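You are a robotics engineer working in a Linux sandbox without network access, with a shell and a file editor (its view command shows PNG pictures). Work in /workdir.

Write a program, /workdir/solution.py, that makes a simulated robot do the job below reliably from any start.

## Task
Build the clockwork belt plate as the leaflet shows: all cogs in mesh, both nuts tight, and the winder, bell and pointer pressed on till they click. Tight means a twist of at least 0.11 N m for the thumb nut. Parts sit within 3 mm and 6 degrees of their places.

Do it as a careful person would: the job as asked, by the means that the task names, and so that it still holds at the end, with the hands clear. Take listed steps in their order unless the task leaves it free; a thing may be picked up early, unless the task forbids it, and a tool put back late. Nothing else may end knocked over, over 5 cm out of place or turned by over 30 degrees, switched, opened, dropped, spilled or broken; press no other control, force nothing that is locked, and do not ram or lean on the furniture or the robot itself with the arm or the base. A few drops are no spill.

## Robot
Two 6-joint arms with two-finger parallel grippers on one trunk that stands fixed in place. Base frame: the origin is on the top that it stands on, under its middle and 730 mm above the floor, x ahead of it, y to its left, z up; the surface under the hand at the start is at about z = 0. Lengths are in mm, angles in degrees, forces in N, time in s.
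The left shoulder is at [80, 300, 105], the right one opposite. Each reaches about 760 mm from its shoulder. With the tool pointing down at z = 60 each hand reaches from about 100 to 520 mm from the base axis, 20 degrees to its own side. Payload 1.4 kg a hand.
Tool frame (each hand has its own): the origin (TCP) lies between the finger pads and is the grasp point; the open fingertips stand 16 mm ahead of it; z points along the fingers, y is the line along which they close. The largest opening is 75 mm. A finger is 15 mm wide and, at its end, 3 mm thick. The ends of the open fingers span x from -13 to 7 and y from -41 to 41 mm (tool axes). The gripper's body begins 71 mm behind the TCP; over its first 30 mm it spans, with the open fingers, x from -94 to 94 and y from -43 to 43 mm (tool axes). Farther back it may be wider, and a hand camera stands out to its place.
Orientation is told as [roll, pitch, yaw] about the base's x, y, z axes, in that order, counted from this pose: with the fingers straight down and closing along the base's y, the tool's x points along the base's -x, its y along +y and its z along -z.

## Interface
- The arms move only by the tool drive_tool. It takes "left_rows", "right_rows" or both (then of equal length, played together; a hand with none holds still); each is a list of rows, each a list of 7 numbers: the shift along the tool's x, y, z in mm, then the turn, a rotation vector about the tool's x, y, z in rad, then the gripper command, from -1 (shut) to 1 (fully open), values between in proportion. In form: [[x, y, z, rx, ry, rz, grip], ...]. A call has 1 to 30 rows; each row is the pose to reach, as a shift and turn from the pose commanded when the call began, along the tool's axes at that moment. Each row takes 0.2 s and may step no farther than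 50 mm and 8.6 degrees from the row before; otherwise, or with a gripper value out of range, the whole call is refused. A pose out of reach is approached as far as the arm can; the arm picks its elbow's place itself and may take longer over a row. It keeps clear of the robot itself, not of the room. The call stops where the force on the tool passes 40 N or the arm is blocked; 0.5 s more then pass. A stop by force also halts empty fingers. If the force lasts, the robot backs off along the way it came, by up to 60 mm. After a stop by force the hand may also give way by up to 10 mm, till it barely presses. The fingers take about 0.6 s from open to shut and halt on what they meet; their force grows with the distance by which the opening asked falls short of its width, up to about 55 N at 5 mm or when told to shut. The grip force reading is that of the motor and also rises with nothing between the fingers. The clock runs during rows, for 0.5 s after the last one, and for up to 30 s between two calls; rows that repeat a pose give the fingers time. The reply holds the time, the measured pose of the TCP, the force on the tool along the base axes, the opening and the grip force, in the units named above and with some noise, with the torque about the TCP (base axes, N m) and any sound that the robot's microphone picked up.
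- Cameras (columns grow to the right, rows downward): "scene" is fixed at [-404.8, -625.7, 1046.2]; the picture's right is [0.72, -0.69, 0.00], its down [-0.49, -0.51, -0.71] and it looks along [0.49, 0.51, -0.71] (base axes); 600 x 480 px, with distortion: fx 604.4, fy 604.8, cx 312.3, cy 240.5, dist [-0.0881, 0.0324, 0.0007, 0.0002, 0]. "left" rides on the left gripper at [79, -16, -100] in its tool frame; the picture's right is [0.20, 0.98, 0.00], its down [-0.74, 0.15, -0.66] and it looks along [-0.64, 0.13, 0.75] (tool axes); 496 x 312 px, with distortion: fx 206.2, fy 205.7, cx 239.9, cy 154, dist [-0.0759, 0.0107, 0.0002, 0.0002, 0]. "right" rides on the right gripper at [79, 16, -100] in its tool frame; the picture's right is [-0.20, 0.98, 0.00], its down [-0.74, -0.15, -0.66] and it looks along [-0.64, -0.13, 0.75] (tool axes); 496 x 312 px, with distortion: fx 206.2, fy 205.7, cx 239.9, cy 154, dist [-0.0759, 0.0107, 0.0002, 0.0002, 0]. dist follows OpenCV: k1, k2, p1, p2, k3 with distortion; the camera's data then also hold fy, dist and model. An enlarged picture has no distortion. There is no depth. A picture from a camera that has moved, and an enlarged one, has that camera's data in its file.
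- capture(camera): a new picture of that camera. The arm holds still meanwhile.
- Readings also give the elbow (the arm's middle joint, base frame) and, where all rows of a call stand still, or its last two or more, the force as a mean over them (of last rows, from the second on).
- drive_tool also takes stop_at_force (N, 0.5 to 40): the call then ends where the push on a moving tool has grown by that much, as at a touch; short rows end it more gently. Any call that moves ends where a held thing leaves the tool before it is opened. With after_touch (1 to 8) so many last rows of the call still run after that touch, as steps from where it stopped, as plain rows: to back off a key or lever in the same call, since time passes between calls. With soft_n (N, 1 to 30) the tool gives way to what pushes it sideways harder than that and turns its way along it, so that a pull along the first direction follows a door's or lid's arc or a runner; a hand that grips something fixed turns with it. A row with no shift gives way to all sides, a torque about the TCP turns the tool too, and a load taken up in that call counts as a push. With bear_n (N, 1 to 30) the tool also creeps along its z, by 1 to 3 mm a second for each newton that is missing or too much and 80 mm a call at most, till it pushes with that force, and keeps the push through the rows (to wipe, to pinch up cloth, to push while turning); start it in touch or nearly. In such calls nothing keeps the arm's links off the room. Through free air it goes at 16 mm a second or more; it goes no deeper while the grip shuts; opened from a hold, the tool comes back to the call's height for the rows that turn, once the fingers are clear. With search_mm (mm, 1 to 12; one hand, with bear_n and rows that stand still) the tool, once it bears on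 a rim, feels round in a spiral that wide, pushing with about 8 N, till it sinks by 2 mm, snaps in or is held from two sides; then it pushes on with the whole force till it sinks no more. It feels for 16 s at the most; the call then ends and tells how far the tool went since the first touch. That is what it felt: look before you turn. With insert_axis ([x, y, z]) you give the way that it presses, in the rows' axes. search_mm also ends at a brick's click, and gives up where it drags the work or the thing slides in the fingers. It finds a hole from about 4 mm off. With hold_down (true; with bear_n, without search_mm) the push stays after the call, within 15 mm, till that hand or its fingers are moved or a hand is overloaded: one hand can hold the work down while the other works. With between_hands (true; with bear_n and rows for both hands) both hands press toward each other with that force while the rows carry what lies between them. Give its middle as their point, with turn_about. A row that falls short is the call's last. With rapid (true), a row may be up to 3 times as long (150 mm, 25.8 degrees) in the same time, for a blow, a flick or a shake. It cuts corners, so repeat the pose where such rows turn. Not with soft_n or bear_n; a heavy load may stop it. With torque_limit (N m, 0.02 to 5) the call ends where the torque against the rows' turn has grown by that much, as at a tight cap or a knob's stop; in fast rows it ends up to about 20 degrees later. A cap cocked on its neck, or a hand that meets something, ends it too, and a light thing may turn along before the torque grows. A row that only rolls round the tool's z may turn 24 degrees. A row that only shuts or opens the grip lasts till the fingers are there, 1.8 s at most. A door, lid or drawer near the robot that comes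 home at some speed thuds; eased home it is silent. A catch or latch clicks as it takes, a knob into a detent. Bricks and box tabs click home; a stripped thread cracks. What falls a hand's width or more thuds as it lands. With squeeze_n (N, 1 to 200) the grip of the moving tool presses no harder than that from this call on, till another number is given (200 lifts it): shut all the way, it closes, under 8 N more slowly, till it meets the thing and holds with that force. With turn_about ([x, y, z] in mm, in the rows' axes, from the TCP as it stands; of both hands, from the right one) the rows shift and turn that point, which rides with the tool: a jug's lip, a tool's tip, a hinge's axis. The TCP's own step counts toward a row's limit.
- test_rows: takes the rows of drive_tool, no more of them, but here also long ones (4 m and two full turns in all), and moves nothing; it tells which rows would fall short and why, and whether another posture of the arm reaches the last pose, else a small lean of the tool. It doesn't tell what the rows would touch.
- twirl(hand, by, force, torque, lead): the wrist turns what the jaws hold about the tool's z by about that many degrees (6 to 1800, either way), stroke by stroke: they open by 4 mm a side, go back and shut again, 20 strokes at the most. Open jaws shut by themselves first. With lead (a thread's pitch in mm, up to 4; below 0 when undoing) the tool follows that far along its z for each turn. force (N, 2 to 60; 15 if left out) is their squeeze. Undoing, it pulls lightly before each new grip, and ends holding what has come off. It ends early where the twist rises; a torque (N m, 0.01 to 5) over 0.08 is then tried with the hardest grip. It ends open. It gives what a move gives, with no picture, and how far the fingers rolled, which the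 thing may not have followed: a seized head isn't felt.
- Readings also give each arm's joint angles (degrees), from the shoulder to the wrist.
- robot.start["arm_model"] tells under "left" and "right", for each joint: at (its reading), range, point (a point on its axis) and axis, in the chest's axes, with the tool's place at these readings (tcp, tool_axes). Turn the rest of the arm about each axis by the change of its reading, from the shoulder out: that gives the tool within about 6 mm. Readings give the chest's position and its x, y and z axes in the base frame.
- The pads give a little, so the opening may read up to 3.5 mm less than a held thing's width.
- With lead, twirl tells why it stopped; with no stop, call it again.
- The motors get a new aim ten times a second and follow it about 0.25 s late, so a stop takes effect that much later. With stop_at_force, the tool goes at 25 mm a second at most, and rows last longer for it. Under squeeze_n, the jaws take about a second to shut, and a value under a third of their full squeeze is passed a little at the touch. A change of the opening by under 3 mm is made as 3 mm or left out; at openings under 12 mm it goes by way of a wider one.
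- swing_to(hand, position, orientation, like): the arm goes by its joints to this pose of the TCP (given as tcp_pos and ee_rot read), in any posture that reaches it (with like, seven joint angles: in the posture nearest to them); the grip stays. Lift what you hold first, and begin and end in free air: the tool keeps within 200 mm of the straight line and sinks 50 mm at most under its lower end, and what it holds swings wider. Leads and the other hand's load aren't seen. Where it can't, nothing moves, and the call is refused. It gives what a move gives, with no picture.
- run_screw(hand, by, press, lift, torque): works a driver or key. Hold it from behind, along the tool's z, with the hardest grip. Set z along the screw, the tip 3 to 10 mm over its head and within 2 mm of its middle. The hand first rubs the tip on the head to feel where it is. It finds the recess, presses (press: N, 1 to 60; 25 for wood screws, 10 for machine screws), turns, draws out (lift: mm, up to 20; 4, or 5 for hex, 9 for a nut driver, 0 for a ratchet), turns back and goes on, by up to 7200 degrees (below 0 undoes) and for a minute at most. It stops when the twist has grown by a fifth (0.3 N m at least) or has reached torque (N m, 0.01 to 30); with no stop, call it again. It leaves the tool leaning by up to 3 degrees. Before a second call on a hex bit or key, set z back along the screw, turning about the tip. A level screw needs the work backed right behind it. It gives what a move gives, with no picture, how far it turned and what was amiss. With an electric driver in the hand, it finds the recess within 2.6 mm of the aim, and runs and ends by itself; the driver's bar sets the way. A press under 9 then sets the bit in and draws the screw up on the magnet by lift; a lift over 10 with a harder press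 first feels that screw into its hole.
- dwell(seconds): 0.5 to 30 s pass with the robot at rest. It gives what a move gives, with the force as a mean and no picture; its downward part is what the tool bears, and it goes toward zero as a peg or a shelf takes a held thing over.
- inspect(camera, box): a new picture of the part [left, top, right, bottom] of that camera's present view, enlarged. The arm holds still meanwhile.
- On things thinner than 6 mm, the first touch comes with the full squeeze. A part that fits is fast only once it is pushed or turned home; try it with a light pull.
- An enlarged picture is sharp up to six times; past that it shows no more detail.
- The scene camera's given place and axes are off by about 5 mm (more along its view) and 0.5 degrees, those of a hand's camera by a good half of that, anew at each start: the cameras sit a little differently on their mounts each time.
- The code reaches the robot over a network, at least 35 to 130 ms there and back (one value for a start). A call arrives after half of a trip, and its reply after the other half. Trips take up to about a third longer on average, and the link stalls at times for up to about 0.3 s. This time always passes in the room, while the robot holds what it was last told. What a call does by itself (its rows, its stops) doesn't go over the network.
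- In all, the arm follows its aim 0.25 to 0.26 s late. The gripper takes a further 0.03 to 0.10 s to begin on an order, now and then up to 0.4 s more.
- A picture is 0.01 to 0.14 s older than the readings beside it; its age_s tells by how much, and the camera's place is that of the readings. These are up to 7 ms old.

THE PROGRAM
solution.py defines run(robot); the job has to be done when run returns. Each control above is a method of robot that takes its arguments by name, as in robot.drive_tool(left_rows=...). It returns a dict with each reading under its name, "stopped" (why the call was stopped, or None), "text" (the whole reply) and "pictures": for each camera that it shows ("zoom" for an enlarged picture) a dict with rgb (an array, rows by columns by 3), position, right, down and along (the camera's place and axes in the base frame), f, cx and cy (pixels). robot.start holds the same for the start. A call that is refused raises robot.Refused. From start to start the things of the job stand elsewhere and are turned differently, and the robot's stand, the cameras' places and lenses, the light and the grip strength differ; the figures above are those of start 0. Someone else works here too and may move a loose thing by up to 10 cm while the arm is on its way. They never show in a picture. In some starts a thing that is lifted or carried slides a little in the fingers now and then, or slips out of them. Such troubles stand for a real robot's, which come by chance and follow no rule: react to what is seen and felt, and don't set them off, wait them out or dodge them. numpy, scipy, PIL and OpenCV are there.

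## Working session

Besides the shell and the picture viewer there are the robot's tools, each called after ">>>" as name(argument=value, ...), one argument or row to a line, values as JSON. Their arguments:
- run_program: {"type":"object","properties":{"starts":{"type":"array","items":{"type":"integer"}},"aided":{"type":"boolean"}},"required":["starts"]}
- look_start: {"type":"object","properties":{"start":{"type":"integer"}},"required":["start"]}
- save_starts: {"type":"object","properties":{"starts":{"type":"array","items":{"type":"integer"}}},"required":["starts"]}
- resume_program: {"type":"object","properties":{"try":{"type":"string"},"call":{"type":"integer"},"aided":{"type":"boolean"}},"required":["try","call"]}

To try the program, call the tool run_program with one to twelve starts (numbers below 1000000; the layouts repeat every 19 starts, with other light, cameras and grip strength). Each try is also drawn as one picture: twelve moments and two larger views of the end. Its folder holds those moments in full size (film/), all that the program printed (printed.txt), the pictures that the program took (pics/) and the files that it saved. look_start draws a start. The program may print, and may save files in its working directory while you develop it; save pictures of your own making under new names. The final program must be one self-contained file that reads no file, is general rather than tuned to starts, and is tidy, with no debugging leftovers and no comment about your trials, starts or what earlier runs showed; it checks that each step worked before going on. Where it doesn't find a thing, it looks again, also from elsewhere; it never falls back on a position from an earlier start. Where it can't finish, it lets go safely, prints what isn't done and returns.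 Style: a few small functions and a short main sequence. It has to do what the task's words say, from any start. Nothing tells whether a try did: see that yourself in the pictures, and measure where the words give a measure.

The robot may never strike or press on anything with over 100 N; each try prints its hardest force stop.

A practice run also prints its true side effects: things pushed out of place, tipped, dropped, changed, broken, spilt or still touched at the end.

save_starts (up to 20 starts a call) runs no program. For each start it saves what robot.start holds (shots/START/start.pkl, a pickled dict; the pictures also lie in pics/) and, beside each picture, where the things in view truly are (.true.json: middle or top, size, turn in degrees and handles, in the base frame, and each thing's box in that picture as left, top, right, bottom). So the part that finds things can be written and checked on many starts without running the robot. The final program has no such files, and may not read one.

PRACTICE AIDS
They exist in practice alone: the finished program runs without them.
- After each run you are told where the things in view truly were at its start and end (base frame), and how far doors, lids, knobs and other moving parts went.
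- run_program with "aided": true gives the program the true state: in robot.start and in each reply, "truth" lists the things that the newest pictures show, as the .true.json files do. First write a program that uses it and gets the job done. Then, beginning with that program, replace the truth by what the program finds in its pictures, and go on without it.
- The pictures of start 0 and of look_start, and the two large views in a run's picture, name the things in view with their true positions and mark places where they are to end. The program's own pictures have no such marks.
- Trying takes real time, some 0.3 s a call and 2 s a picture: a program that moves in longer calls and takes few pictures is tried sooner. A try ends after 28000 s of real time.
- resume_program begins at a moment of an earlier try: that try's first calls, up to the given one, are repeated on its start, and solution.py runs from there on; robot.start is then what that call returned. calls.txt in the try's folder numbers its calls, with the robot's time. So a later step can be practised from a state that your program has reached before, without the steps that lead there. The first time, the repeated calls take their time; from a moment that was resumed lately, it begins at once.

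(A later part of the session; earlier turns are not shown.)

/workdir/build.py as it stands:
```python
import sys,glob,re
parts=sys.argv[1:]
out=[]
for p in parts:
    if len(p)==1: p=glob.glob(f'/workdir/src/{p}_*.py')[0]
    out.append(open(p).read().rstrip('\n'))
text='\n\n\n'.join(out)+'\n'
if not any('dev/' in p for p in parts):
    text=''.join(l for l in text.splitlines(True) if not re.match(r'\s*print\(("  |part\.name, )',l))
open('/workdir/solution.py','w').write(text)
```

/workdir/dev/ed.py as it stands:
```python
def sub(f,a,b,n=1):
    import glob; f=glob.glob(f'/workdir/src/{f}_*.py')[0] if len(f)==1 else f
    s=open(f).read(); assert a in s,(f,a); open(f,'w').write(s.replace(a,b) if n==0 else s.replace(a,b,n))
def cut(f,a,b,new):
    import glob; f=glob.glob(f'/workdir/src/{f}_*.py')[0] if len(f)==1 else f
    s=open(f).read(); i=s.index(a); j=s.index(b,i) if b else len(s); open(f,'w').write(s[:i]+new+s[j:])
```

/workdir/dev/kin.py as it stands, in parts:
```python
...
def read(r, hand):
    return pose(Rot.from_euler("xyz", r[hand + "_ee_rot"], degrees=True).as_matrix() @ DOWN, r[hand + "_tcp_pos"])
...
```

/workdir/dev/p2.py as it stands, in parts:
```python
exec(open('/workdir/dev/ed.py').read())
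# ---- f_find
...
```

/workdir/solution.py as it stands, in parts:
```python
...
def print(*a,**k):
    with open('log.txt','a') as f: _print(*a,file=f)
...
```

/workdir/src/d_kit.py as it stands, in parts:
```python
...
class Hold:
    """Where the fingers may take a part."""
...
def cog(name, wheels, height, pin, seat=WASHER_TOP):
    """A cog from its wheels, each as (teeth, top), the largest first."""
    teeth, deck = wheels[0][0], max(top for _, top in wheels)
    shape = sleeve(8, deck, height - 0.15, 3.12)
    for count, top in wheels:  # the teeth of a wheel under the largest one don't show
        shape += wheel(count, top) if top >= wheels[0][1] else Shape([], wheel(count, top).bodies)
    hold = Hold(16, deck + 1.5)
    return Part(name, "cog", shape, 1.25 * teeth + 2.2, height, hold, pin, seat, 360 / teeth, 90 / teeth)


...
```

```bash
cd /workdir; cat > /tmp/e.py <<'E'
exec(open('dev/ed.py').read())
sub('d','''    hold = Hold(16, deck + 1.5)
''','''    hold = Hold(16, deck + (1.5 if deck == wheels[0][1] else 2.7))  # a small top wheel would catch the fingertips
''')
E
python3 /tmp/e.py; python3 build.py src/*.py; wc solution.py; grep -n "print(" solution.py; sed -n 1,60p solution.py; cat src/b_view.py; sed -n 1,58p src/d_kit.py
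```

```text
 1888 11798 89366 solution.py
1841:            print(f"Setback: {trouble}.")
1873:            print(f"Not done: the {part.name} is not fitted.")
1875:            print(f"Not done: the {part.name} seems to sit askew.")
1876:    print(f"{sum(part.fitted for part in parts)} of {len(parts)} parts are fitted.")
1886:        print(f"Giving up: {trouble}.")
"""Builds the clockwork belt plate. Lengths are in mm, angles in degrees, poses are 4 x 4."""
import contextlib
import functools
import itertools
import math
import re
import time
from dataclasses import dataclass

import cv2
import numpy as np
from scipy import fft
from scipy.optimize import least_squares
from scipy.spatial.transform import Rotation

# ---------------------------------------------------------------- geometry

X, Y, Z = np.eye(3)
inv = np.linalg.inv
norm = np.linalg.norm


class Trouble(Exception):
    """A step did not work."""


class Stopped(Trouble):
    """An arm was stopped on its way."""


def shift(x=0.0, y=0.0, z=0.0):
    T = np.eye(4)
    T[:3, 3] = x, y, z
    return T


def turn(axis, angle):
    T = np.eye(4)
    T[:3, :3] = cv2.Rodrigues(math.radians(angle) * np.asarray(axis, float))[0]
    return T


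def from_vector(v):
    """The pose for a shift and a rotation vector."""
    return shift(*v[:3]) @ turn(v[3:], 1)


def to_vector(T):
    return np.r_[T[:3, 3], Rotation.from_matrix(T[:3, :3]).as_rotvec(degrees=True)]


def apply(T, points):
    return points @ T[:3, :3].T + T[:3, 3]


def at(T, position):
    """The pose T, moved to another position."""
    return shift(*(position - T[:3, 3])) @ T


# ---------------------------------------------------------------- pictures

class View:
    """A picture without distortion, with its camera's pose, focal length and centre."""

    def __init__(self, rgb, pose, focal, centre):
        self.rgb, self.pose, self.focal, self.centre = rgb, pose, focal, centre
        self.smooth = cv2.GaussianBlur(np.sqrt(rgb.astype(np.float32) + 8), (0, 0), 0.8)
        self.covered = (rgb.max(axis=2) == 0).astype(np.uint8)
        self.screens = []  # each tells which points, given in the camera's frame, it hides

    @property
    def eye(self):
        return self.pose[:3, 3]

    def pixels(self, points):
        local = apply(inv(self.pose), points)
        return local[..., :2] / np.maximum(local[..., 2:], 1) * self.focal + self.centre

    def shows(self, pixels):
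        return sample(1 - self.covered, pixels.reshape(-1, 1, 2)).ravel() > 0

    def grain(self, point):
        """The width of a pixel at that point."""
        return apply(inv(self.pose), point)[2] / self.focal

    def edges(self, pixels, normals, reach):
        """For each pixel: how far along its normal the best edge lies, and how strong it is."""
        steps = np.arange(-reach - 1, reach + 1.01, 0.5)
        lines = pixels[:, None] + steps[:, None] * normals[:, None]
        along = (normals[:, ::-1] * [1, -1])[:, None]
        colour = sum(sample(self.smooth, lines + k * along) for k in (-1, 0, 1)) / 3
        slope, steps = norm(colour[:, 2:] - colour[:, :-2], axis=2), steps[2:-2]
        before, here, after = slope[:, :-2], slope[:, 1:-1], slope[:, 2:]
        peaks = here * (here >= after) * (here > before)
        best = np.arange(len(pixels)), (peaks * np.exp(-(steps / reach) ** 2)).argmax(axis=1)
        vertex = (before - after)[best] / ((before + after - 2 * here)[best] - 1e-9)
        return steps[best[1]] + np.clip(vertex / 4, -0.5, 0.5), peaks[best]


def sample(image, pixels):
    return cv2.remap(image, pixels.astype(np.float32), None, cv2.INTER_LINEAR)


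def camera_pose(picture):
    T = shift(*picture["position"])
    T[:3, :3] = Rotation.from_matrix(np.column_stack([picture[k] for k in ("right", "down", "along")])).as_matrix()
    return T


def photograph(robot, camera, pose, points, zoom):
    """One view of all the points, put together from enlarged pictures."""
    lens = robot.start["pictures"][camera]
    size = np.array(lens["rgb"].shape[1::-1])
    local = apply(inv(pose), points)
    rays = local[:, :2] / np.maximum(local[:, 2:], 1)
    r2 = (rays ** 2).sum(axis=1, keepdims=True)
    spots = rays * (1 + lens["dist"][0] * r2 + lens["dist"][1] * r2 ** 2) * lens["f"] + [lens["cx"], lens["cy"]]
    hull = cv2.convexHull(np.clip(spots, 0, size).astype(np.float32))
    low, span = hull.min(axis=(0, 1)), np.ptp(hull, axis=(0, 1))
    count = np.maximum(np.ceil(span * zoom / size - 0.25), 1).astype(int)
    tile = size * np.clip(((span / count + 4) / size).max(), 1 / 6, 1)
    tiles = []
    for index in np.ndindex(*count):
        corner = np.clip(low + (np.array(index) + 0.5) * span / count - tile / 2, 0, size - tile)
        frame = (corner + tile * [[0, 0], [1, 0], [1, 1], [0, 1]]).astype(np.float32)
        if not tiles or cv2.intersectConvexConvex(hull, frame)[0] > 0:
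            box = [int(round(v)) for v in (*corner, *(corner + tile))]
            tiles.append(robot.inspect(camera=camera, box=box)["pictures"]["zoom"])
    return View(*stitch(tiles, pose))


def stitch(tiles, pose):
    focal = max(t["f"] for t in tiles)
    spans = np.array([[(np.array(corner) - [t["cx"], t["cy"]]) * focal / t["f"]
                       for corner in ((0, 0), t["rgb"].shape[1::-1])] for t in tiles])
    centre = -spans[:, 0].min(axis=0)
    width, height = np.round(spans[:, 1].max(axis=0) + centre).astype(int)
    rgb = np.zeros((height, width, 3), np.uint8)
    for t, span in zip(tiles, spans):
        warp = np.column_stack([np.eye(2) * focal / t["f"], span[0] + centre])
        cv2.warpAffine(np.maximum(t["rgb"], 1), warp, (width, height), rgb, borderMode=cv2.BORDER_TRANSPARENT)
    return rgb, pose, focal, centre
# ---------------------------------------------------------------- the kit

# Places on the plate are told from its middle, with x away from the robot and z from the table.
BOARD_TOP, BAR_STAND, PLATE_TOP, WASHER_TOP, BAR_TOP = 9.0, 19.0, 19.5, 19.8, 52.5
BOARD_MIDDLE, BOARD_HALF = np.array([52.0, 0.5]), np.array([165.0, 430.0])
FIXTURES = [(75, -247, 5, 19)] + [(137 + x, y, 6, 19) for x in (-13, 13) for y in (-56, 56)]  # x, y, radius, top
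PINS = {"left post": (31, 86.5, 63.0), "right post": (31, -65.5, 63.0),
        "back left": (31, 49.5, 52.9), "back middle": (31, 4, 52.9), "back right": (31, -29, 52.9),
        "front left": (-14.26, 54.21, 48.0), "front middle": (-13.82, -36.95, 48.0),
        "front right": (-18.05, -77.21, 48.0)}
BAR_MIDDLE = 10.5
CAPS = "winder", "bell", "pointer"
# How a part may come to lie after a fall: its slant and its spin about its own axis.
ASLANT = [(15, 0), (30, 0), (45, 0)]
FALLS = {"cog": ASLANT, "bell": ASLANT, "nut": ASLANT + [(90, 0), (180, 0)], "pillar": [(90, 0)],
         "collar": [(15, 0), (90, 0)], "winder": [(0, 0), (80, 0), (125, 0)], "bar": [(0, 0)],
         "pointer": [(90, 70), (90, -70), (148, 0), (180, 0), *((135, spin) for spin in range(30, 360, 60))]}


@dataclass
class Hold:
    """Where the fingers may take a part."""
    width: float
    height: float  # over its foot: of the fingertips if it stands, of the pads' middle if it lies
    yaws: tuple = tuple(range(0, 360, 15))


@dataclass(eq=False)
class Part:
    name: str
    kind: str
    shape: Shape
    radius: float
    height: float
    hold: Hold
    pin: str
    seat: float  # height of its foot once it is fitted
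    period: float = 0  # the turn after which it looks alike; 0 if it is round
    yaw_step: float = 360
    lying_holds: tuple = ()
    pose: np.ndarray = None  # while it is loose and its place is known
    yaw: float = None  # on the plate, once it is on its pin
    turned: float = 0  # how far a nut has been run down its post
    fast: bool = False  # it has clicked or come tight
    fitted: bool = False
    strayed: bool = False  # it may have fallen
    setbacks: int = 0

    @property
    def on_pin(self):
        return self.yaw is not None

    @property
    def needs_force(self):
        return self.kind in (*CAPS, "nut") and not self.fast

    def solids(self):
```

```bash
cd /workdir; cat src/c_shape.py; grep -n "#" solution.py | grep -v -- "-----" | cut -c1-150 | awk -F'#' '{print $2}' | head -70; python3 -m pyflakes solution.py 2>&1 | head
```

```text
# ---------------------------------------------------------------- shapes

class Shape:
    """A thing's sharp edges and its round bodies, which have outlines and hide what is behind them."""

    def __init__(self, edges=(), bodies=()):
        self.edges = np.vstack([np.zeros((0, 6)), *edges])  # rows of point and direction
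        self.bodies = list(bodies)  # (frame at the foot, lower radius, upper radius, height, smooth)

    def __add__(self, other):
        return Shape([self.edges, other.edges], self.bodies + other.bodies)

    def placed(self, T):
        return Shape([move_edges(T, self.edges)], [(T @ frame, *rest) for frame, *rest in self.bodies])

    def seen_from(self, eye):
        edges = [self.edges]
        for frame, r0, r1, height, smooth in self.bodies:
            x, y, z = apply(inv(frame), eye)
            sine = (r0 + (r1 - r0) * z / height) / (math.hypot(x, y) + 1e-9)
            if smooth and height > 2 and abs(sine) < 1:
                for a in math.atan2(y, x) + np.array([1, -1]) * math.acos(sine):
                    ends = [(r * math.cos(a), r * math.sin(a), h) for r, h in ((r0, 0), (r1, height))]
                    edges.append(move_edges(frame, path(ends)))
        edges = np.vstack(edges)
        return edges[~self.hides(edges[:, :3], eye)]

    def hides(self, points, eye):
        hidden = np.zeros(len(points), bool)
        for frame, r0, r1, height, _ in self.bodies:
            start = apply(inv(frame), points)
            ray = apply(inv(frame), eye) - start
            ends = np.sort(([0.05, height - 0.05] - start[:, 2:]) / ray[:, 2:], axis=1).clip(0, 1)
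            nearest = -(start * ray)[:, :2].sum(axis=1) / (ray[:, :2] ** 2).sum(axis=1)
            inside = start + nearest.clip(*ends.T)[:, None] * ray
            radius = r0 + (r1 - r0) * inside[:, 2] / height
            hidden |= (ends[:, 1] > ends[:, 0]) & (norm(inside[:, :2], axis=1) < radius - 0.05)
        return hidden


def move_edges(T, edges):
    return np.hstack([apply(T, edges[:, :3]), edges[:, 3:] @ T[:3, :3].T])


def path(corners, spacing=1.2):
    edges = []
    for a, b in itertools.pairwise(np.array(corners, float)):
        count = max(1, round(norm(b - a) / spacing))
        edges += [np.r_[a + (b - a) * (k + 0.5) / count, unit(b - a)] for k in range(count)]
    return np.array(edges)


def circle(radius, z):
    a = np.linspace(0, 2 * np.pi, 12 + 4 * int(radius), endpoint=False)
    return np.column_stack([radius * np.cos(a), radius * np.sin(a), z + 0 * a, -np.sin(a), np.cos(a), 0 * a])


def body(r0, z0, r1, z1, smooth=True):
    return shift(z=z0), r0, r1, z1 - z0, smooth


def sleeve(radius, bottom, top, bore=None):
    rims = [circle(radius, bottom), circle(radius, top)] + ([circle(bore, top)] if bore else [])
    return Shape(rims, [body(radius, bottom, radius, top)])


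def match_poses(view, plane, reach, shape, poses, grain=0.6):
    """Slides the shape along a plane's x and y, within reach; gives the best (score, pose) for each pose."""
    grain = max(grain, view.grain(plane[:3, 3]))
    eye, drawings = apply(inv(plane), view.eye), []
    for pose in poses:
        edges = move_edges(inv(plane) @ pose, shape.seen_from(apply(inv(pose), view.eye)))
        start, end = ((eye + (points - eye) * eye[2] / (eye[2] - points[:, 2:]))[:, :2] / grain
                      for points in (edges[:, :3], edges[:, :3] + 0.01 * edges[:, 3:]))
        drawings.append((start.round().astype(int), (unit(end - start) @ [1, 1j]) ** 2))
    steps = int(reach / grain)
    half = min(400, steps + max(abs(spots).max() for spots, _ in drawings) + 3)
    size = cv2.getOptimalDFTSize(2 * half)
    field = fft.fft2(edge_directions(view, plane @ shift(-half * grain, -half * grain), grain, size))
    results = []
    for pose, (spots, directions) in zip(poses, drawings):
        template = np.zeros((size, size), np.complex64)
        np.add.at(template, tuple(spots.T[::-1] % size), directions / len(spots))
        scores = fft.ifft2(field * fft.fft2(template).conj()).real
        scores = scores[half - steps:half + steps + 1, half - steps:half + steps + 1]
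        cell = np.array(np.unravel_index(scores.argmax(), scores.shape))[::-1]
        results.append((scores.max(), shift(*plane[:3, :2] @ (cell - steps) * grain) @ pose))
    return results


def facing(view, point):
    """The plane through a point that is square to the line of sight."""
    up = unit(view.eye - point)
    side = unit(np.cross(view.pose[:3, 1], up))
    plane = shift(*point)
    plane[:3, :3] = np.column_stack([side, np.cross(up, side), up])
    return plane


def edge_directions(view, plane, grain, size):
    """The view, laid flat on a plane, as complex numbers that hold twice the angle of its edges."""
    cells = np.dstack([*np.mgrid[:2 * size, :2 * size][::-1] - 0.5, np.zeros((2 * size, 2 * size))])
    pixels = view.pixels(apply(plane, cells * grain / 2))
    image = cv2.resize(sample(view.smooth, pixels), (size, size), interpolation=cv2.INTER_AREA)
    shown = cv2.erode(sample(1 - view.covered, pixels[::2, ::2]), np.ones((5, 5)))
    slope = (cv2.Sobel(image, -1, 0, 1) - 1j * cv2.Sobel(image, -1, 1, 0)) / 8
    field = shown * (slope ** 2).sum(axis=2) / ((abs(slope) ** 2).sum(axis=2) + 0.25 ** 2)
    return cv2.GaussianBlur(np.dstack([field.real, field.imag]), (0, 0), 1.0) @ np.array([1, 1j], np.complex64)


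def projected(view, shape, pose):
    """The edge points of a shape that the view shows, their pixels and the edges' normals there."""
    edges = move_edges(pose, shape.seen_from(apply(inv(pose), view.eye)))
    pixels = view.pixels(edges[:, :3])
    normals = unit(view.pixels(edges[:, :3] + 0.01 * edges[:, 3:]) - pixels)[:, ::-1] * [1, -1]
    shown = view.shows(pixels + 3 * normals) & view.shows(pixels - 3 * normals)
    for hides in view.screens:
        shown &= ~hides(apply(inv(view.pose), edges[:, :3]))
    return edges[shown, :3], pixels[shown], normals[shown]


def agreement(view, shape, pose):
    """For each edge point that is shown: 1 if the view has such an edge there, about 0 if not."""
    _, pixels, normals = projected(view, shape, pose)
    if len(pixels) < 12:
        return np.zeros(1)
    steps = np.stack([normals, normals[:, ::-1] * [1, -1]], axis=1)
    slopes = sample(view.smooth, pixels[:, None] + steps) - sample(view.smooth, pixels[:, None] - steps)
    across, along = (slopes ** 2).sum(axis=2).T
    return (across - along) / (across + along + 0.5 ** 2)


def refine(view, shape, guess, doubt, reaches=(1.6, 1.0, 0.6, 0.5)):
    """Fits a pose to the view's edges; doubt is that of the guess, in shift and turn along the world's axes."""
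    change, pose = np.zeros(6), guess
    for reach in reaches:
        points, pixels, normals = projected(view, shape, pose)
        if len(points) < 12:
            break
        grain = view.grain(points.mean(axis=0))
        window = max(1.5, reach / grain)
        offsets, strengths = view.edges(pixels, normals, round(window))
        across = np.column_stack([((view.pixels(points + 0.01 * axis) - pixels) * normals).sum(axis=1) / 0.01
                                  for axis in (X, Y, Z)])
        slopes = np.hstack([across, np.radians(np.cross(points - pose[:3, 3], across))])
        wanted, prior = offsets + slopes @ change, np.diag(1 / np.square(doubt))
        trust = np.minimum(strengths / 0.5, 1) ** 2 * (grain / (0.06 + grain / 5)) ** 2 * min(1, 30 / len(points))
        for _ in range(4):
            weights = trust / (1 + ((wanted - slopes @ change) / (0.5 * window)) ** 2) ** 2
            change = np.linalg.solve(slopes.T * weights @ slopes + prior, slopes.T * weights @ wanted)
        pose = at(turn(change[3:], 1) @ guess, guess[:3, 3] + change[:3])
    return pose
 with the elbow short of straight
 middle, radius
 start, run, radius
 each tells which points, given in the camera's frame, it hides
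 rows of point and direction
 (frame at the foot, lower radius, upper radius, height, smooth)
 Places on the plate are told from its middle, with x away from the robot and z from the table.
 x, y, radius, top
 How a part may come to lie after a fall: its slant and its spin about its own axis.
 over its foot: of the fingertips if it stands, of the pads' middle if it lies
 height of its foot once it is fitted
 the turn after which it looks alike; 0 if it is round
 while it is loose and its place is known
 on the plate, once it is on its pin
 how far a nut has been run down its post
 it has clicked or come tight
 it may have fallen
 the teeth of a wheel under the largest one don't show
 a small top wheel would catch the fingertips
 clear of the tail
 How far each joint trails its aim as it turns down and up its scale, at first guess.
 more than this comes from a touch, not from friction
 a shorter run may leave a joint stuck
 no joint turns back for less
 keeps the joints sliding that a descent leaves at rest
 of the joints, in N m a radian
 out of the scene's view
 A finger, from its root to its tip: the tool's z, the x of its back and its thickness.
 with the hand open and shut
 the share of their edges that was seen at best, and their tip in the camera's frame
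 the pose of what it holds, in the tool's frame
 the tool's pose where it took that
 the share of its edges that a thing has to show
 how the winder lies
 seen edge-on from afar, it would look like any straight line
 its two wheels line up only twice in a turn
 round the plate
 the board's things are told from the plate's first pose
 (name, spot) for each part that a close look did not find
 from the hand's camera to the fingertips
 between each open finger and the part that it comes down to
 from a part's axis
 a flat view tells depth badly
 a finger might push its tail round
 after a setback other ways come first
 a small part looks much alike from other distances
 N m; well over what is asked, as the reading is a rough one
 a nut turns a little farther than this before it meets the bar
 N; keeps the plate from turning along with a nut
 A part that misses its pin is tried at these offsets, along and across the line of sight.
 For each cog: its teeth, the cog on the plate that they mesh with, and that one's teeth.
 leaves room for the cog that goes between it and the copper one
 left goes to the left post
python3.13: No module named pyflakes
```

```bash
cd /workdir; rm -rf src_old10; cp -r src src_old10; python3 build.py src/*.py; cp solution.py dev/final_B.py; python3 -c "
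import ast,runpy; g=runpy.run_path('solution.py'); print(len(g['leaflet']()), g['leaflet']()[3].hold.height, g['leaflet']()[2].hold.height)"; awk 'length>120' solution.py | wc -l; grep -nE "open\(|pickle|truth|np\.load" solution.py; ls runs | grep -E "start(140|142|144|150|151|152|154|160|165|166|167|168)$"
```

```text
15 18.7 17.5
0
```

>>> run_program(
  starts=[140,142,144,150,151,152,154,160,165,166,167,168],
)

```text
start 140: the program ran to its end; ended at 1118 s after 747 calls; force stops 0; side effects: none; picture: runs/042_start140/film.png
truly, at the start (base frame, mm): belt plate middle [267.0, 200.0, 36.0], turned -90.0 degrees; large gold cog middle [295.0, 25.0, 18.0], turned 36.0 degrees; copper double cog middle [115.0, 56.0, 13.0], turned 87.0 degrees; middle silver cog middle [215.0, 370.0, 17.0], turned 22.0 degrees; gold double cog middle [295.0, 365.0, 22.0], turned 92.0 degrees; single copper cog middle [280.0, 543.0, 18.0], turned 23.0 degrees; small silver cog middle [316.0, -65.0, 18.0], turned 74.0 degrees; cream collar middle [390.0, 500.0, 14.0], turned -158.0 degrees; bridge bar middle [405.0, 200.0, 22.0], turned -90.0 degrees; black pillar middle [130.0, 457.0, 14.0], turned -118.0 degrees; black pillar middle [356.0, -128.0, 23.0], turned 84.0 degrees; thumb nut middle [450.0, 396.0, 16.0], turned 70.0 degrees; thumb nut middle [189.0, 26.0, 16.0], turned 70.0 degrees; butterfly winder middle [413.0, -92.0, 14.0], turned 180.0 degrees; silver bell middle [199.0, 526.0, 18.0], turned -47.0 degrees; red pointer middle [461.0, 277.0, 16.0], turned 38.0 degrees
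truly, at the end (base frame, mm): belt plate middle [265.0, 199.0, 36.0], turned -92.0 degrees; large gold cog middle [255.0, 254.0, 29.0], turned 74.0 degrees; copper double cog middle [299.0, 247.0, 33.0], turned 115.0 degrees; middle silver cog middle [298.0, 202.0, 38.0], turned -37.0 degrees; gold double cog middle [297.0, 169.0, 33.0], turned 35.0 degrees; single copper cog middle [252.0, 162.0, 29.0], turned -68.0 degrees; small silver cog middle [247.0, 122.0, 29.0], turned 77.0 degrees; cream collar middle [298.0, 202.0, 25.0], turned 139.0 degrees; bridge bar middle [299.0, 209.0, 49.0], turned -92.0 degrees; black pillar middle [301.0, 284.0, 33.0], turned 164.0 degrees; black pillar middle [297.0, 132.0, 33.0], turned 113.0 degrees; thumb nut middle [301.0, 284.0, 58.0], turned 17.0 degrees; thumb nut middle [296.0, 132.0, 58.0], turned 60.0 degrees; butterfly winder middle [255.0, 253.0, 55.0], turned 89.0 degrees; silver bell middle [252.0, 162.0, 47.0], turned -138.0 degrees; red pointer middle [247.0, 115.0, 45.0], turned -90.0 degrees
Setback: the left arm stopped: stopped in row 6 (left hand): the held thing left the tool; the commanded pose is now the measured one.
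15 of 15 parts are fitted.

start 142: the program ran to its end; ended at 2891 s after 1470 calls; force stops 0; side effects: none; picture: runs/042_start142/film.png
truly, at the start (base frame, mm): belt plate middle [317.0, 150.0, 36.0], turned -90.0 degrees; large gold cog middle [345.0, -25.0, 18.0], turned 36.0 degrees; copper double cog middle [233.0, -39.0, 22.0], turned 47.0 degrees; middle silver cog middle [256.0, 341.0, 17.0], turned -35.0 degrees; gold double cog middle [345.0, 315.0, 22.0], turned 92.0 degrees; single copper cog middle [292.0, 454.0, 18.0], turned 45.0 degrees; small silver cog middle [375.0, -157.0, 18.0], turned 167.0 degrees; cream collar middle [424.0, 297.0, 14.0], turned -90.0 degrees; bridge bar middle [455.0, 150.0, 22.0], turned -90.0 degrees; black pillar middle [512.0, 399.0, 23.0], turned 172.0 degrees; black pillar middle [434.0, 40.0, 23.0], turned 2.0 degrees; thumb nut middle [502.0, 274.0, 16.0], turned 45.0 degrees; thumb nut middle [237.0, -155.0, 16.0], turned -1.0 degrees; butterfly winder middle [474.0, -101.0, 14.0], turned -143.0 degrees; silver bell middle [365.0, 474.0, 18.0], turned 1.0 degrees; red pointer middle [495.0, 72.0, 16.0], turned 103.0 degrees
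truly, at the end (base frame, mm): belt plate middle [317.0, 149.0, 36.0], turned -91.0 degrees; large gold cog middle [306.0, 203.0, 29.0], turned 59.0 degrees; copper double cog middle [351.0, 198.0, 33.0], turned 93.0 degrees; middle silver cog middle [350.0, 152.0, 38.0], turned -71.0 degrees; gold double cog middle [350.0, 120.0, 33.0], turned 57.0 degrees; single copper cog middle [305.0, 112.0, 29.0], turned -29.0 degrees; small silver cog middle [300.0, 72.0, 29.0], turned -166.0 degrees; cream collar middle [350.0, 153.0, 25.0], turned -122.0 degrees; bridge bar middle [351.0, 159.0, 49.0], turned -91.0 degrees; black pillar middle [351.0, 235.0, 33.0], turned 145.0 degrees; black pillar middle [349.0, 83.0, 33.0], turned 0.0 degrees; thumb nut middle [351.0, 235.0, 58.0], turned -7.0 degrees; thumb nut middle [349.0, 83.0, 58.0], turned -102.0 degrees; butterfly winder middle [474.0, -102.0, 14.0], turned -142.0 degrees; silver bell middle [365.0, 474.0, 18.0], turned 1.0 degrees; red pointer middle [495.0, 72.0, 16.0], turned 103.0 degrees
Setback: the fingers missed the part.
Setback: the thumb nut has not gone home.
Setback: there is no way to bring the thumb nut within reach.
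Setback: the thumb nut is not where it was.
Setback: the thumb nut is not where it was.
Setback: the thumb nut is not where it was.
Setback: the thumb nut is not where it was.
Setback: the thumb nut is not where it was.
Setback: the thumb nut is not where it was.
Setback: there is no way to bring the thumb nut within reach.
Setback: there is no way to bring the thumb nut within reach.
Setback: there is no way to bring the thumb nut within reach.
Setback: the thumb nut is not where it was.
Setback: there is no way to bring the thumb nut within reach.
Setback: there is no way to bring the thumb nut within reach.
Setback: the thumb nut is not where it was.
Setback: there is no way to bring the thumb nut within reach.
Setback: the thumb nut is not where it was.
Setback: the thumb nut is not where it was.
Setback: there is no way to bring the thumb nut within reach.
Giving up: the thumb nut could not be fitted.
Not done: the thumb nut is not fitted.
Not done: the butterfly winder is not fitted.
Not done: the silver bell is not fitted.
Not done: the red pointer is not fitted.
11 of 15 parts are fitted.

start 144: the program ran to its end; ended at 1240 s after 784 calls; force stops 0; side effects: none; picture: runs/042_start144/film.png
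truly, at the start (base frame, mm): belt plate middle [317.0, 50.0, 36.0], turned -90.0 degrees; large gold cog middle [120.0, -92.0, 9.0], turned -81.0 degrees; copper double cog middle [249.0, -182.0, 22.0], turned -103.0 degrees; gold double cog middle [345.0, 215.0, 22.0], turned 92.0 degrees; single copper cog middle [210.0, 319.0, 18.0], turned -8.0 degrees; small silver cog middle [280.0, -287.0, 18.0], turned 49.0 degrees; cream collar middle [505.0, 94.0, 14.0], turned 37.0 degrees; bridge bar middle [455.0, 50.0, 22.0], turned -90.0 degrees; black pillar middle [328.0, 373.0, 23.0], turned 111.0 degrees; black pillar middle [516.0, -117.0, 23.0], turned 79.0 degrees; thumb nut middle [282.0, 279.0, 16.0], turned -43.0 degrees; thumb nut middle [408.0, -275.0, 16.0], turned -108.0 degrees; butterfly winder middle [485.0, -218.0, 14.0], turned -49.0 degrees; silver bell middle [432.0, 304.0, 18.0], turned -159.0 degrees; red pointer middle [416.0, -220.0, 16.0], turned 175.0 degrees; green project board middle [370.0, 50.0, 10.0], turned -90.0 degrees
truly, at the end (base frame, mm): belt plate middle [315.0, 47.0, 36.0], turned -89.0 degrees; large gold cog middle [302.0, 100.0, 29.0], turned -103.0 degrees; copper double cog middle [347.0, 96.0, 33.0], turned -57.0 degrees; middle silver cog middle [348.0, 51.0, 38.0], turned 7.0 degrees; gold double cog middle [349.0, 18.0, 33.0], turned 83.0 degrees; single copper cog middle [304.0, 9.0, 29.0], turned -136.0 degrees; small silver cog middle [301.0, -31.0, 29.0], turned 80.0 degrees; cream collar middle [348.0, 51.0, 25.0], turned 35.0 degrees; bridge bar middle [348.0, 57.0, 49.0], turned -89.0 degrees; black pillar middle [346.0, 134.0, 33.0], turned 66.0 degrees; thumb nut middle [346.0, 134.0, 58.0],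 turned -107.0 degrees; thumb nut middle [350.0, -18.0, 58.0], turned -127.0 degrees; butterfly winder middle [302.0, 100.0, 55.0], turned 91.0 degrees; silver bell middle [304.0, 9.0, 47.0], turned 156.0 degrees; red pointer middle [301.0, -38.0, 45.0], turned -87.0 degrees
15 of 15 parts are fitted.

start 150: the program ran to its end; ended at 1364 s after 823 calls; force stops 0; side effects: none; picture: runs/042_start150/film.png
truly, at the start (base frame, mm): belt plate middle [317.0, 50.0, 36.0], turned -90.0 degrees; large gold cog middle [409.0, -282.0, 18.0], turned -23.0 degrees; copper double cog middle [215.0, -166.0, 22.0], turned 56.0 degrees; middle silver cog middle [250.0, 231.0, 17.0], turned 82.0 degrees; gold double cog middle [345.0, 215.0, 22.0], turned 92.0 degrees; single copper cog middle [456.0, 355.0, 18.0], turned -117.0 degrees; small silver cog middle [375.0, -170.0, 18.0], turned 63.0 degrees; cream collar middle [447.0, -81.0, 14.0], turned 171.0 degrees; bridge bar middle [455.0, 50.0, 22.0], turned -90.0 degrees; black pillar middle [392.0, -54.0, 23.0], turned 95.0 degrees; black pillar middle [508.0, -179.0, 23.0], turned -128.0 degrees; thumb nut middle [217.0, 284.0, 16.0], turned -20.0 degrees; thumb nut middle [315.0, -287.0, 16.0], turned 179.0 degrees; butterfly winder middle [506.0, 82.0, 14.0], turned -99.0 degrees; silver bell middle [236.0, 364.0, 18.0], turned -47.0 degrees; red pointer middle [498.0, 28.0, 16.0], turned 171.0 degrees
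truly, at the end (base frame, mm): belt plate middle [314.0, 45.0, 36.0], turned -92.0 degrees; large gold cog middle [303.0, 99.0, 29.0], turned 31.0 degrees; copper double cog middle [348.0, 93.0, 33.0], turned 49.0 degrees; middle silver cog middle [347.0, 48.0, 38.0], turned 26.0 degrees; gold double cog middle [346.0, 15.0, 33.0], turned 82.0 degrees; single copper cog middle [301.0, 8.0, 29.0], turned -176.0 degrees; small silver cog middle [295.0, -32.0, 29.0], turned 80.0 degrees; bridge bar middle [346.0, 55.0, 49.0], turned -92.0 degrees; black pillar middle [349.0, 130.0, 33.0], turned 107.0 degrees; thumb nut middle [349.0, 130.0, 58.0], turned -131.0 degrees; thumb nut middle [345.0, -22.0, 58.0], turned -73.0 degrees; butterfly winder middle [303.0, 99.0, 55.0], turned 88.0 degrees; silver bell middle [301.0, 8.0, 47.0], turned -107.0 degrees; red pointer middle [295.0, -39.0, 45.0], turned -93.0 degrees
15 of 15 parts are fitted.

start 151: the program ran to its end; ended at 1588 s after 900 calls; force stops 0; side effects: none; picture: runs/042_start151/film.png
truly, at the start (base frame, mm): belt plate middle [317.0, 100.0, 36.0], turned -90.0 degrees; large gold cog middle [311.0, -251.0, 18.0], turned -59.0 degrees; copper double cog middle [230.0, -102.0, 22.0], turned -180.0 degrees; middle silver cog middle [227.0, 276.0, 17.0], turned -7.0 degrees; gold double cog middle [345.0, 265.0, 22.0], turned 92.0 degrees; single copper cog middle [458.0, 247.0, 18.0], turned 95.0 degrees; small silver cog middle [412.0, -206.0, 18.0], turned 175.0 degrees; cream collar middle [503.0, -39.0, 14.0], turned -53.0 degrees; bridge bar middle [455.0, 100.0, 22.0], turned -90.0 degrees; black pillar middle [504.0, 367.0, 23.0], turned 64.0 degrees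; black pillar middle [493.0, 298.0, 23.0], turned -128.0 degrees; thumb nut middle [228.0, 332.0, 16.0], turned -27.0 degrees; thumb nut middle [458.0, -155.0, 16.0], turned 47.0 degrees; butterfly winder middle [388.0, -84.0, 14.0], turned -150.0 degrees; silver bell middle [446.0, 325.0, 18.0], turned 117.0 degrees; red pointer middle [227.0, -161.0, 16.0], turned -135.0 degrees
truly, at the end (base frame, mm): belt plate middle [314.0, 99.0, 36.0], turned -91.0 degrees; large gold cog middle [302.0, 153.0, 29.0], turned 106.0 degrees; copper double cog middle [347.0, 147.0, 33.0], turned -153.0 degrees; middle silver cog middle [347.0, 102.0, 38.0], turned -35.0 degrees; gold double cog middle [347.0, 69.0, 33.0], turned 72.0 degrees; single copper cog middle [302.0, 61.0, 29.0], turned 49.0 degrees; small silver cog middle [297.0, 21.0, 29.0], turned -143.0 degrees; bridge bar middle [347.0, 108.0, 49.0], turned -91.0 degrees; black pillar middle [348.0, 184.0, 33.0], turned 37.0 degrees; black pillar middle [346.0, 32.0, 33.0], turned -172.0 degrees; thumb nut middle [348.0, 184.0, 58.0], turned -109.0 degrees; thumb nut middle [346.0, 32.0, 58.0], turned -80.0 degrees; butterfly winder middle [302.0, 153.0, 55.0], turned 89.0 degrees; silver bell middle [302.0, 61.0, 47.0], turned 87.0 degrees; red pointer middle [297.0, 14.0, 45.0], turned -89.0 degrees
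Setback: the cream collar is not where it was.
15 of 15 parts are fitted.

start 152: the program ran to its end; ended at 1471 s after 913 calls; force stops 0; side effects: none; picture: runs/042_start152/film.png
truly, at the start (base frame, mm): belt plate middle [317.0, 50.0, 36.0], turned -90.0 degrees; large gold cog middle [346.0, -292.0, 18.0], turned 28.0 degrees; copper double cog middle [344.0, -144.0, 22.0], turned -35.0 degrees; middle silver cog middle [112.0, 117.0, 8.0], turned 74.0 degrees; gold double cog middle [345.0, 215.0, 22.0], turned 92.0 degrees; single copper cog middle [453.0, 315.0, 18.0], turned -167.0 degrees; small silver cog middle [462.0, -240.0, 18.0], turned -97.0 degrees; bridge bar middle [455.0, 50.0, 22.0], turned -90.0 degrees; black pillar middle [275.0, 367.0, 23.0], turned -168.0 degrees; black pillar middle [486.0, 40.0, 23.0], turned -126.0 degrees; thumb nut middle [498.0, 175.0, 16.0], turned 14.0 degrees; thumb nut middle [103.0, -144.0, 7.0], turned -120.0 degrees; silver bell middle [252.0, 321.0, 18.0], turned 29.0 degrees; red pointer middle [485.0, -161.0, 16.0], turned 117.0 degrees; green project board middle [370.0, 50.0, 10.0], turned -90.0 degrees; clockwork leaflet middle [640.0, 50.0, 133.0], turned -90.0 degrees
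truly, at the end (base frame, mm): belt plate middle [270.0, 60.0, 36.0], turned -143.0 degrees; large gold cog middle [305.0, 102.0, 29.0], turned 39.0 degrees; copper double cog middle [328.0, 63.0, 33.0], turned -61.0 degrees; middle silver cog middle [293.0, 36.0, 38.0], turned 48.0 degrees; gold double cog middle [266.0, 16.0, 33.0], turned 21.0 degrees; single copper cog middle [233.0, 46.0, 29.0], turned 88.0 degrees; small silver cog middle [198.0, 25.0, 29.0], turned -106.0 degrees; bridge bar middle [298.0, 40.0, 49.0], turned -143.0 degrees; black pillar middle [237.0, -6.0, 33.0], turned 168.0 degrees; thumb nut middle [358.0, 86.0, 58.0], turned -94.0 degrees; thumb nut middle [237.0, -7.0, 58.0], turned -122.0 degrees; butterfly winder middle [305.0, 102.0, 55.0], turned 92.0 degrees; silver bell middle [233.0, 46.0, 47.0], turned -69.0 degrees; red pointer middle [193.0, 21.0, 45.0], turned -144.0 degrees
Setback: the fingers missed the part.
Setback: the right arm stopped: row 1 steps farther than a row can; nothing moved.
15 of 15 parts are fitted.

start 154: the program ran to its end; ended at 1283 s after 797 calls; force stops 0; side effects: none; picture: runs/042_start154/film.png
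truly, at the start (base frame, mm): belt plate middle [317.0, 250.0, 36.0], turned -90.0 degrees; large gold cog middle [372.0, 84.0, 18.0], turned -73.0 degrees; copper double cog middle [58.0, 126.0, 13.0], turned 108.0 degrees; middle silver cog middle [194.0, 439.0, 14.0], turned -70.0 degrees; gold double cog middle [345.0, 415.0, 22.0], turned 92.0 degrees; single copper cog middle [491.0, 426.0, 18.0], turned 176.0 degrees; small silver cog middle [288.0, -36.0, 18.0], turned 103.0 degrees; cream collar middle [495.0, 181.0, 14.0], turned -111.0 degrees; bridge bar middle [455.0, 250.0, 22.0], turned -90.0 degrees; black pillar middle [344.0, 566.0, 23.0], turned 27.0 degrees; black pillar middle [250.0, 84.0, 23.0], turned 98.0 degrees; thumb nut middle [438.0, 529.0, 16.0], turned 132.0 degrees; thumb nut middle [468.0, 93.0, 16.0], turned 69.0 degrees; butterfly winder middle [358.0, -73.0, 14.0], turned 32.0 degrees; silver bell middle [502.0, 284.0, 18.0], turned -108.0 degrees; red pointer middle [495.0, 48.0, 16.0], turned -78.0 degrees
truly, at the end (base frame, mm): belt plate middle [316.0, 247.0, 36.0], turned -92.0 degrees; large gold cog middle [305.0, 302.0, 29.0], turned -38.0 degrees; copper double cog middle [350.0, 295.0, 33.0], turned 99.0 degrees; middle silver cog middle [349.0, 250.0, 38.0], turned -154.0 degrees; gold double cog middle [348.0, 216.0, 33.0], turned 49.0 degrees; single copper cog middle [302.0, 210.0, 29.0], turned 134.0 degrees; small silver cog middle [297.0, 170.0, 29.0], turned 135.0 degrees; cream collar middle [349.0, 250.0, 25.0], turned -107.0 degrees; bridge bar middle [349.0, 255.0, 49.0], turned -92.0 degrees; black pillar middle [352.0, 332.0, 33.0], turned -5.0 degrees; black pillar middle [346.0, 180.0, 33.0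], turned 126.0 degrees; thumb nut middle [352.0, 332.0, 58.0], turned 48.0 degrees; thumb nut middle [346.0, 180.0, 58.0], turned 105.0 degrees; butterfly winder middle [306.0, 301.0, 55.0], turned 88.0 degrees; silver bell middle [303.0, 210.0, 47.0], turned -123.0 degrees; red pointer middle [297.0, 163.0, 45.0], turned -93.0 degrees
Setback: the small silver cog is not where it was.
15 of 15 parts are fitted.

start 160: the program ran to its end; ended at 1384 s after 892 calls; force stops 0; side effects: none; picture: runs/042_start160/film.png
truly, at the start (base frame, mm): belt plate middle [317.0, 50.0, 36.0], turned -90.0 degrees; large gold cog middle [352.0, -169.0, 18.0], turned -63.0 degrees; copper double cog middle [241.0, -105.0, 22.0], turned 16.0 degrees; middle silver cog middle [265.0, 220.0, 17.0], turned 22.0 degrees; gold double cog middle [194.0, 260.0, 19.0], turned 86.0 degrees; single copper cog middle [404.0, 361.0, 18.0], turned 111.0 degrees; small silver cog middle [425.0, -253.0, 18.0], turned -61.0 degrees; cream collar middle [411.0, -66.0, 14.0], turned -177.0 degrees; bridge bar middle [455.0, 50.0, 22.0], turned -90.0 degrees; black pillar middle [106.0, -113.0, 14.0], turned -141.0 degrees; thumb nut middle [321.0, 281.0, 16.0], turned 164.0 degrees; thumb nut middle [494.0, -142.0, 16.0], turned -18.0 degrees; butterfly winder middle [262.0, -210.0, 14.0], turned 117.0 degrees; silver bell middle [477.0, 342.0, 18.0], turned 47.0 degrees; red pointer middle [301.0, -274.0, 16.0], turned 52.0 degrees; green project board middle [370.0, 50.0, 10.0], turned -90.0 degrees
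truly, at the end (base frame, mm): belt plate middle [315.0, 44.0, 36.0], turned -91.0 degrees; large gold cog middle [303.0, 98.0, 29.0], turned -29.0 degrees; copper double cog middle [348.0, 92.0, 33.0], turned 56.0 degrees; middle silver cog middle [348.0, 47.0, 38.0], turned -5.0 degrees; gold double cog middle [347.0, 14.0, 33.0], turned -85.0 degrees; single copper cog middle [302.0, 7.0, 29.0], turned 48.0 degrees; small silver cog middle [297.0, -33.0, 29.0], turned -24.0 degrees; bridge bar middle [347.0, 54.0, 49.0], turned -91.0 degrees; black pillar middle [349.0, 130.0, 33.0], turned 48.0 degrees; thumb nut middle [349.0, 129.0, 58.0], turned 95.0 degrees; thumb nut middle [346.0, -23.0, 58.0], turned -41.0 degrees; butterfly winder middle [303.0, 98.0, 55.0], turned 89.0 degrees; silver bell middle [302.0, 7.0, 47.0], turned 16.0 degrees; red pointer middle [297.0, -40.0, 45.0], turned -90.0 degrees
Setback: the copper double cog is not where it was.
Setback: the small silver cog is not where it was.
15 of 15 parts are fitted.

start 165: the program ran to its end; ended at 1112 s after 755 calls; force stops 0; side effects: none; picture: runs/042_start165/film.png
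truly, at the start (base frame, mm): belt plate middle [317.0, -150.0, 36.0], turned -90.0 degrees; large gold cog middle [399.0, -364.0, 19.0], turned -133.0 degrees; copper double cog middle [193.0, -413.0, 18.0], turned 11.0 degrees; middle silver cog middle [272.0, 40.0, 17.0], turned -5.0 degrees; gold double cog middle [122.0, -42.0, 13.0], turned -54.0 degrees; single copper cog middle [343.0, 141.0, 18.0], turned -94.0 degrees; small silver cog middle [405.0, -237.0, 18.0], turned -94.0 degrees; cream collar middle [526.0, 85.0, 14.0], turned 76.0 degrees; bridge bar middle [455.0, -150.0, 22.0], turned -90.0 degrees; black pillar middle [463.0, -264.0, 23.0], turned -114.0 degrees; black pillar middle [320.0, -424.0, 23.0], turned 18.0 degrees; thumb nut middle [386.0, 50.0, 16.0], turned 18.0 degrees; thumb nut middle [500.0, -101.0, 16.0], turned -152.0 degrees; butterfly winder middle [504.0, -314.0, 14.0], turned -118.0 degrees; silver bell middle [215.0, 109.0, 18.0], turned -54.0 degrees; red pointer middle [479.0, -437.0, 16.0], turned 155.0 degrees
truly, at the end (base frame, mm): belt plate middle [314.0, -154.0, 36.0], turned -92.0 degrees; large gold cog middle [304.0, -100.0, 29.0], turned -75.0 degrees; copper double cog middle [349.0, -107.0, 33.0], turned 86.0 degrees; middle silver cog middle [347.0, -152.0, 38.0], turned -21.0 degrees; gold double cog middle [347.0, -185.0, 33.0], turned -97.0 degrees; single copper cog middle [302.0, -192.0, 29.0], turned -124.0 degrees; small silver cog middle [296.0, -232.0, 29.0], turned -98.0 degrees; cream collar middle [348.0, -152.0, 25.0], turned 45.0 degrees; bridge bar middle [347.0, -146.0, 49.0], turned -92.0 degrees; black pillar middle [350.0, -70.0, 33.0], turned -165.0 degrees; black pillar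 middle [345.0, -222.0, 33.0], turned 48.0 degrees; thumb nut middle [350.0, -70.0, 58.0], turned 146.0 degrees; thumb nut middle [345.0, -221.0, 58.0], turned 48.0 degrees; butterfly winder middle [304.0, -100.0, 55.0], turned 88.0 degrees; silver bell middle [301.0, -192.0, 47.0], turned -96.0 degrees; red pointer middle [296.0, -239.0, 45.0], turned -92.0 degrees
15 of 15 parts are fitted.

start 166: the program ran to its end; ended at 1764 s after 1026 calls; force stops 0; side effects: none; picture: runs/042_start166/film.png
truly, at the start (base frame, mm): belt plate middle [317.0, 100.0, 36.0], turned -90.0 degrees; large gold cog middle [345.0, -75.0, 18.0], turned 36.0 degrees; copper double cog middle [463.0, -92.0, 22.0], turned -79.0 degrees; middle silver cog middle [265.0, 270.0, 17.0], turned 22.0 degrees; gold double cog middle [345.0, 265.0, 22.0], turned 92.0 degrees; single copper cog middle [300.0, 394.0, 18.0], turned 15.0 degrees; cream collar middle [525.0, 345.0, 14.0], turned 8.0 degrees; bridge bar middle [455.0, 100.0, 22.0], turned -90.0 degrees; black pillar middle [393.0, 384.0, 23.0], turned -2.0 degrees; black pillar middle [355.0, -207.0, 23.0], turned 125.0 degrees; thumb nut middle [438.0, 404.0, 16.0], turned -131.0 degrees; butterfly winder middle [537.0, -150.0, 10.0], turned -103.0 degrees; silver bell middle [208.0, 362.0, 18.0], turned 27.0 degrees; red pointer middle [405.0, -218.0, 16.0], turned -177.0 degrees; green project board middle [370.0, 100.0, 10.0], turned -90.0 degrees; clockwork leaflet middle [640.0, 100.0, 133.0], turned -90.0 degrees
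truly, at the end (base frame, mm): belt plate middle [305.0, 101.0, 36.0], turned -90.0 degrees; large gold cog middle [293.0, 155.0, 29.0], turned 61.0 degrees; copper double cog middle [338.0, 150.0, 33.0], turned -93.0 degrees; middle silver cog middle [338.0, 105.0, 38.0], turned 4.0 degrees; gold double cog middle [338.0, 72.0, 33.0], turned 47.0 degrees; single copper cog middle [293.0, 64.0, 29.0], turned -55.0 degrees; small silver cog middle [289.0, 24.0, 29.0], turned -88.0 degrees; cream collar middle [338.0, 105.0, 25.0], turned -40.0 degrees; bridge bar middle [338.0, 111.0, 49.0], turned -90.0 degrees; black pillar middle [338.0, 187.0, 33.0], turned -32.0 degrees; black pillar middle [338.0, 35.0, 33.0], turned 155.0 degrees; thumb nut middle [338.0, 187.0, 58.0], turned 162.0 degrees; thumb nut middle [338.0, 35.0, 58.0], turned 94.0 degrees; butterfly winder middle [293.0, 155.0, 55.0], turned 89.0 degrees; silver bell middle [293.0, 64.0, 47.0], turned -64.0 degrees; red pointer middle [289.0, 16.0, 45.0], turned -87.0 degrees
Setback: the copper double cog is not where it was.
Setback: the copper double cog is not where it was.
Setback: the copper double cog is not where it was.
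Setback: the copper double cog is not where it was.
Setback: the small silver cog is not where it was.
15 of 15 parts are fitted.

start 167: the program ran to its end; ended at 1362 s after 850 calls; force stops 0; side effects: none; picture: runs/042_start167/film.png
truly, at the start (base frame, mm): belt plate middle [317.0, -50.0, 36.0], turned -90.0 degrees; large gold cog middle [234.0, -367.0, 18.0], turned 128.0 degrees; copper double cog middle [396.0, -216.0, 22.0], turned 78.0 degrees; middle silver cog middle [118.0, 55.0, 8.0], turned -17.0 degrees; gold double cog middle [345.0, 115.0, 22.0], turned 92.0 degrees; single copper cog middle [242.0, 210.0, 18.0], turned 67.0 degrees; small silver cog middle [410.0, -365.0, 18.0], turned 20.0 degrees; cream collar middle [422.0, 12.0, 14.0], turned 165.0 degrees; bridge bar middle [455.0, -50.0, 22.0], turned -90.0 degrees; black pillar middle [480.0, -241.0, 23.0], turned -171.0 degrees; black pillar middle [508.0, -201.0, 23.0], turned 151.0 degrees; thumb nut middle [240.0, 275.0, 16.0], turned -135.0 degrees; thumb nut middle [313.0, -387.0, 16.0], turned -111.0 degrees; butterfly winder middle [468.0, -317.0, 14.0], turned 152.0 degrees; silver bell middle [441.0, 167.0, 18.0], turned 153.0 degrees; red pointer middle [319.0, -258.0, 16.0], turned -16.0 degrees
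truly, at the end (base frame, mm): belt plate middle [315.0, -55.0, 36.0], turned -91.0 degrees; large gold cog middle [304.0, -1.0, 29.0], turned -166.0 degrees; copper double cog middle [349.0, -6.0, 33.0], turned 91.0 degrees; middle silver cog middle [348.0, -52.0, 38.0], turned -27.0 degrees; gold double cog middle [348.0, -85.0, 33.0], turned 58.0 degrees; single copper cog middle [303.0, -92.0, 29.0], turned 23.0 degrees; small silver cog middle [298.0, -132.0, 29.0], turned 52.0 degrees; cream collar middle [348.0, -52.0, 25.0], turned -152.0 degrees; bridge bar middle [348.0, -46.0, 49.0], turned -91.0 degrees; black pillar middle [350.0, 31.0, 33.0], turned 178.0 degrees; thumb nut middle [350.0, 31.0, 58.0], turned 80.0 degrees; thumb nut middle [347.0, -121.0, 58.0], turned -106.0 degrees; butterfly winder middle [304.0, -1.0, 55.0], turned 89.0 degrees; silver bell middle [303.0, -92.0, 47.0], turned 107.0 degrees; red pointer middle [298.0, -139.0, 45.0], turned -89.0 degrees
Setback: the copper double cog is not where it was.
Setback: the left arm stopped: stopped in row 5 (left hand): the held thing left the tool; the commanded pose is now the measured one.
15 of 15 parts are fitted.

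start 168: the program ran to its end; ended at 1309 s after 811 calls; force stops 0; side effects: none; picture: runs/042_start168/film.png
truly, at the start (base frame, mm): belt plate middle [317.0, 50.0, 36.0], turned -90.0 degrees; large gold cog middle [482.0, -213.0, 18.0], turned 15.0 degrees; copper double cog middle [218.0, -140.0, 22.0], turned 33.0 degrees; middle silver cog middle [265.0, 220.0, 17.0], turned 22.0 degrees; gold double cog middle [345.0, 215.0, 22.0], turned 92.0 degrees; single copper cog middle [238.0, 307.0, 18.0], turned 28.0 degrees; cream collar middle [496.0, -20.0, 14.0], turned 176.0 degrees; bridge bar middle [455.0, 50.0, 22.0], turned -90.0 degrees; black pillar middle [507.0, 158.0, 23.0], turned -10.0 degrees; black pillar middle [499.0, 211.0, 23.0], turned 46.0 degrees; thumb nut middle [315.0, 314.0, 16.0], turned 72.0 degrees; thumb nut middle [299.0, -125.0, 16.0], turned 71.0 degrees; butterfly winder middle [276.0, -299.0, 14.0], turned -95.0 degrees; silver bell middle [383.0, 372.0, 18.0], turned -69.0 degrees; red pointer middle [410.0, -220.0, 16.0], turned 93.0 degrees; green project board middle [370.0, 50.0, 10.0], turned -90.0 degrees
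truly, at the end (base frame, mm): belt plate middle [314.0, 44.0, 36.0], turned -92.0 degrees; large gold cog middle [303.0, 99.0, 29.0], turned 57.0 degrees; copper double cog middle [348.0, 92.0, 33.0], turned 63.0 degrees; middle silver cog middle [347.0, 47.0, 38.0], turned 9.0 degrees; gold double cog middle [346.0, 14.0, 33.0], turned 73.0 degrees; single copper cog middle [301.0, 7.0, 29.0], turned -43.0 degrees; small silver cog middle [296.0, -33.0, 29.0], turned 127.0 degrees; bridge bar middle [347.0, 54.0, 49.0], turned -92.0 degrees; black pillar middle [345.0, -23.0, 33.0], turned -39.0 degrees; black pillar middle [349.0, 130.0, 33.0], turned 43.0 degrees; thumb nut middle [350.0, 130.0, 58.0], turned 4.0 degrees; thumb nut middle [345.0, -22.0, 58.0], turned 103.0 degrees; butterfly winder middle [304.0, 99.0, 55.0], turned 88.0 degrees; silver bell middle [301.0, 7.0, 47.0], turned -130.0 degrees; red pointer middle [296.0, -40.0, 45.0], turned -93.0 degrees
15 of 15 parts are fitted.
```

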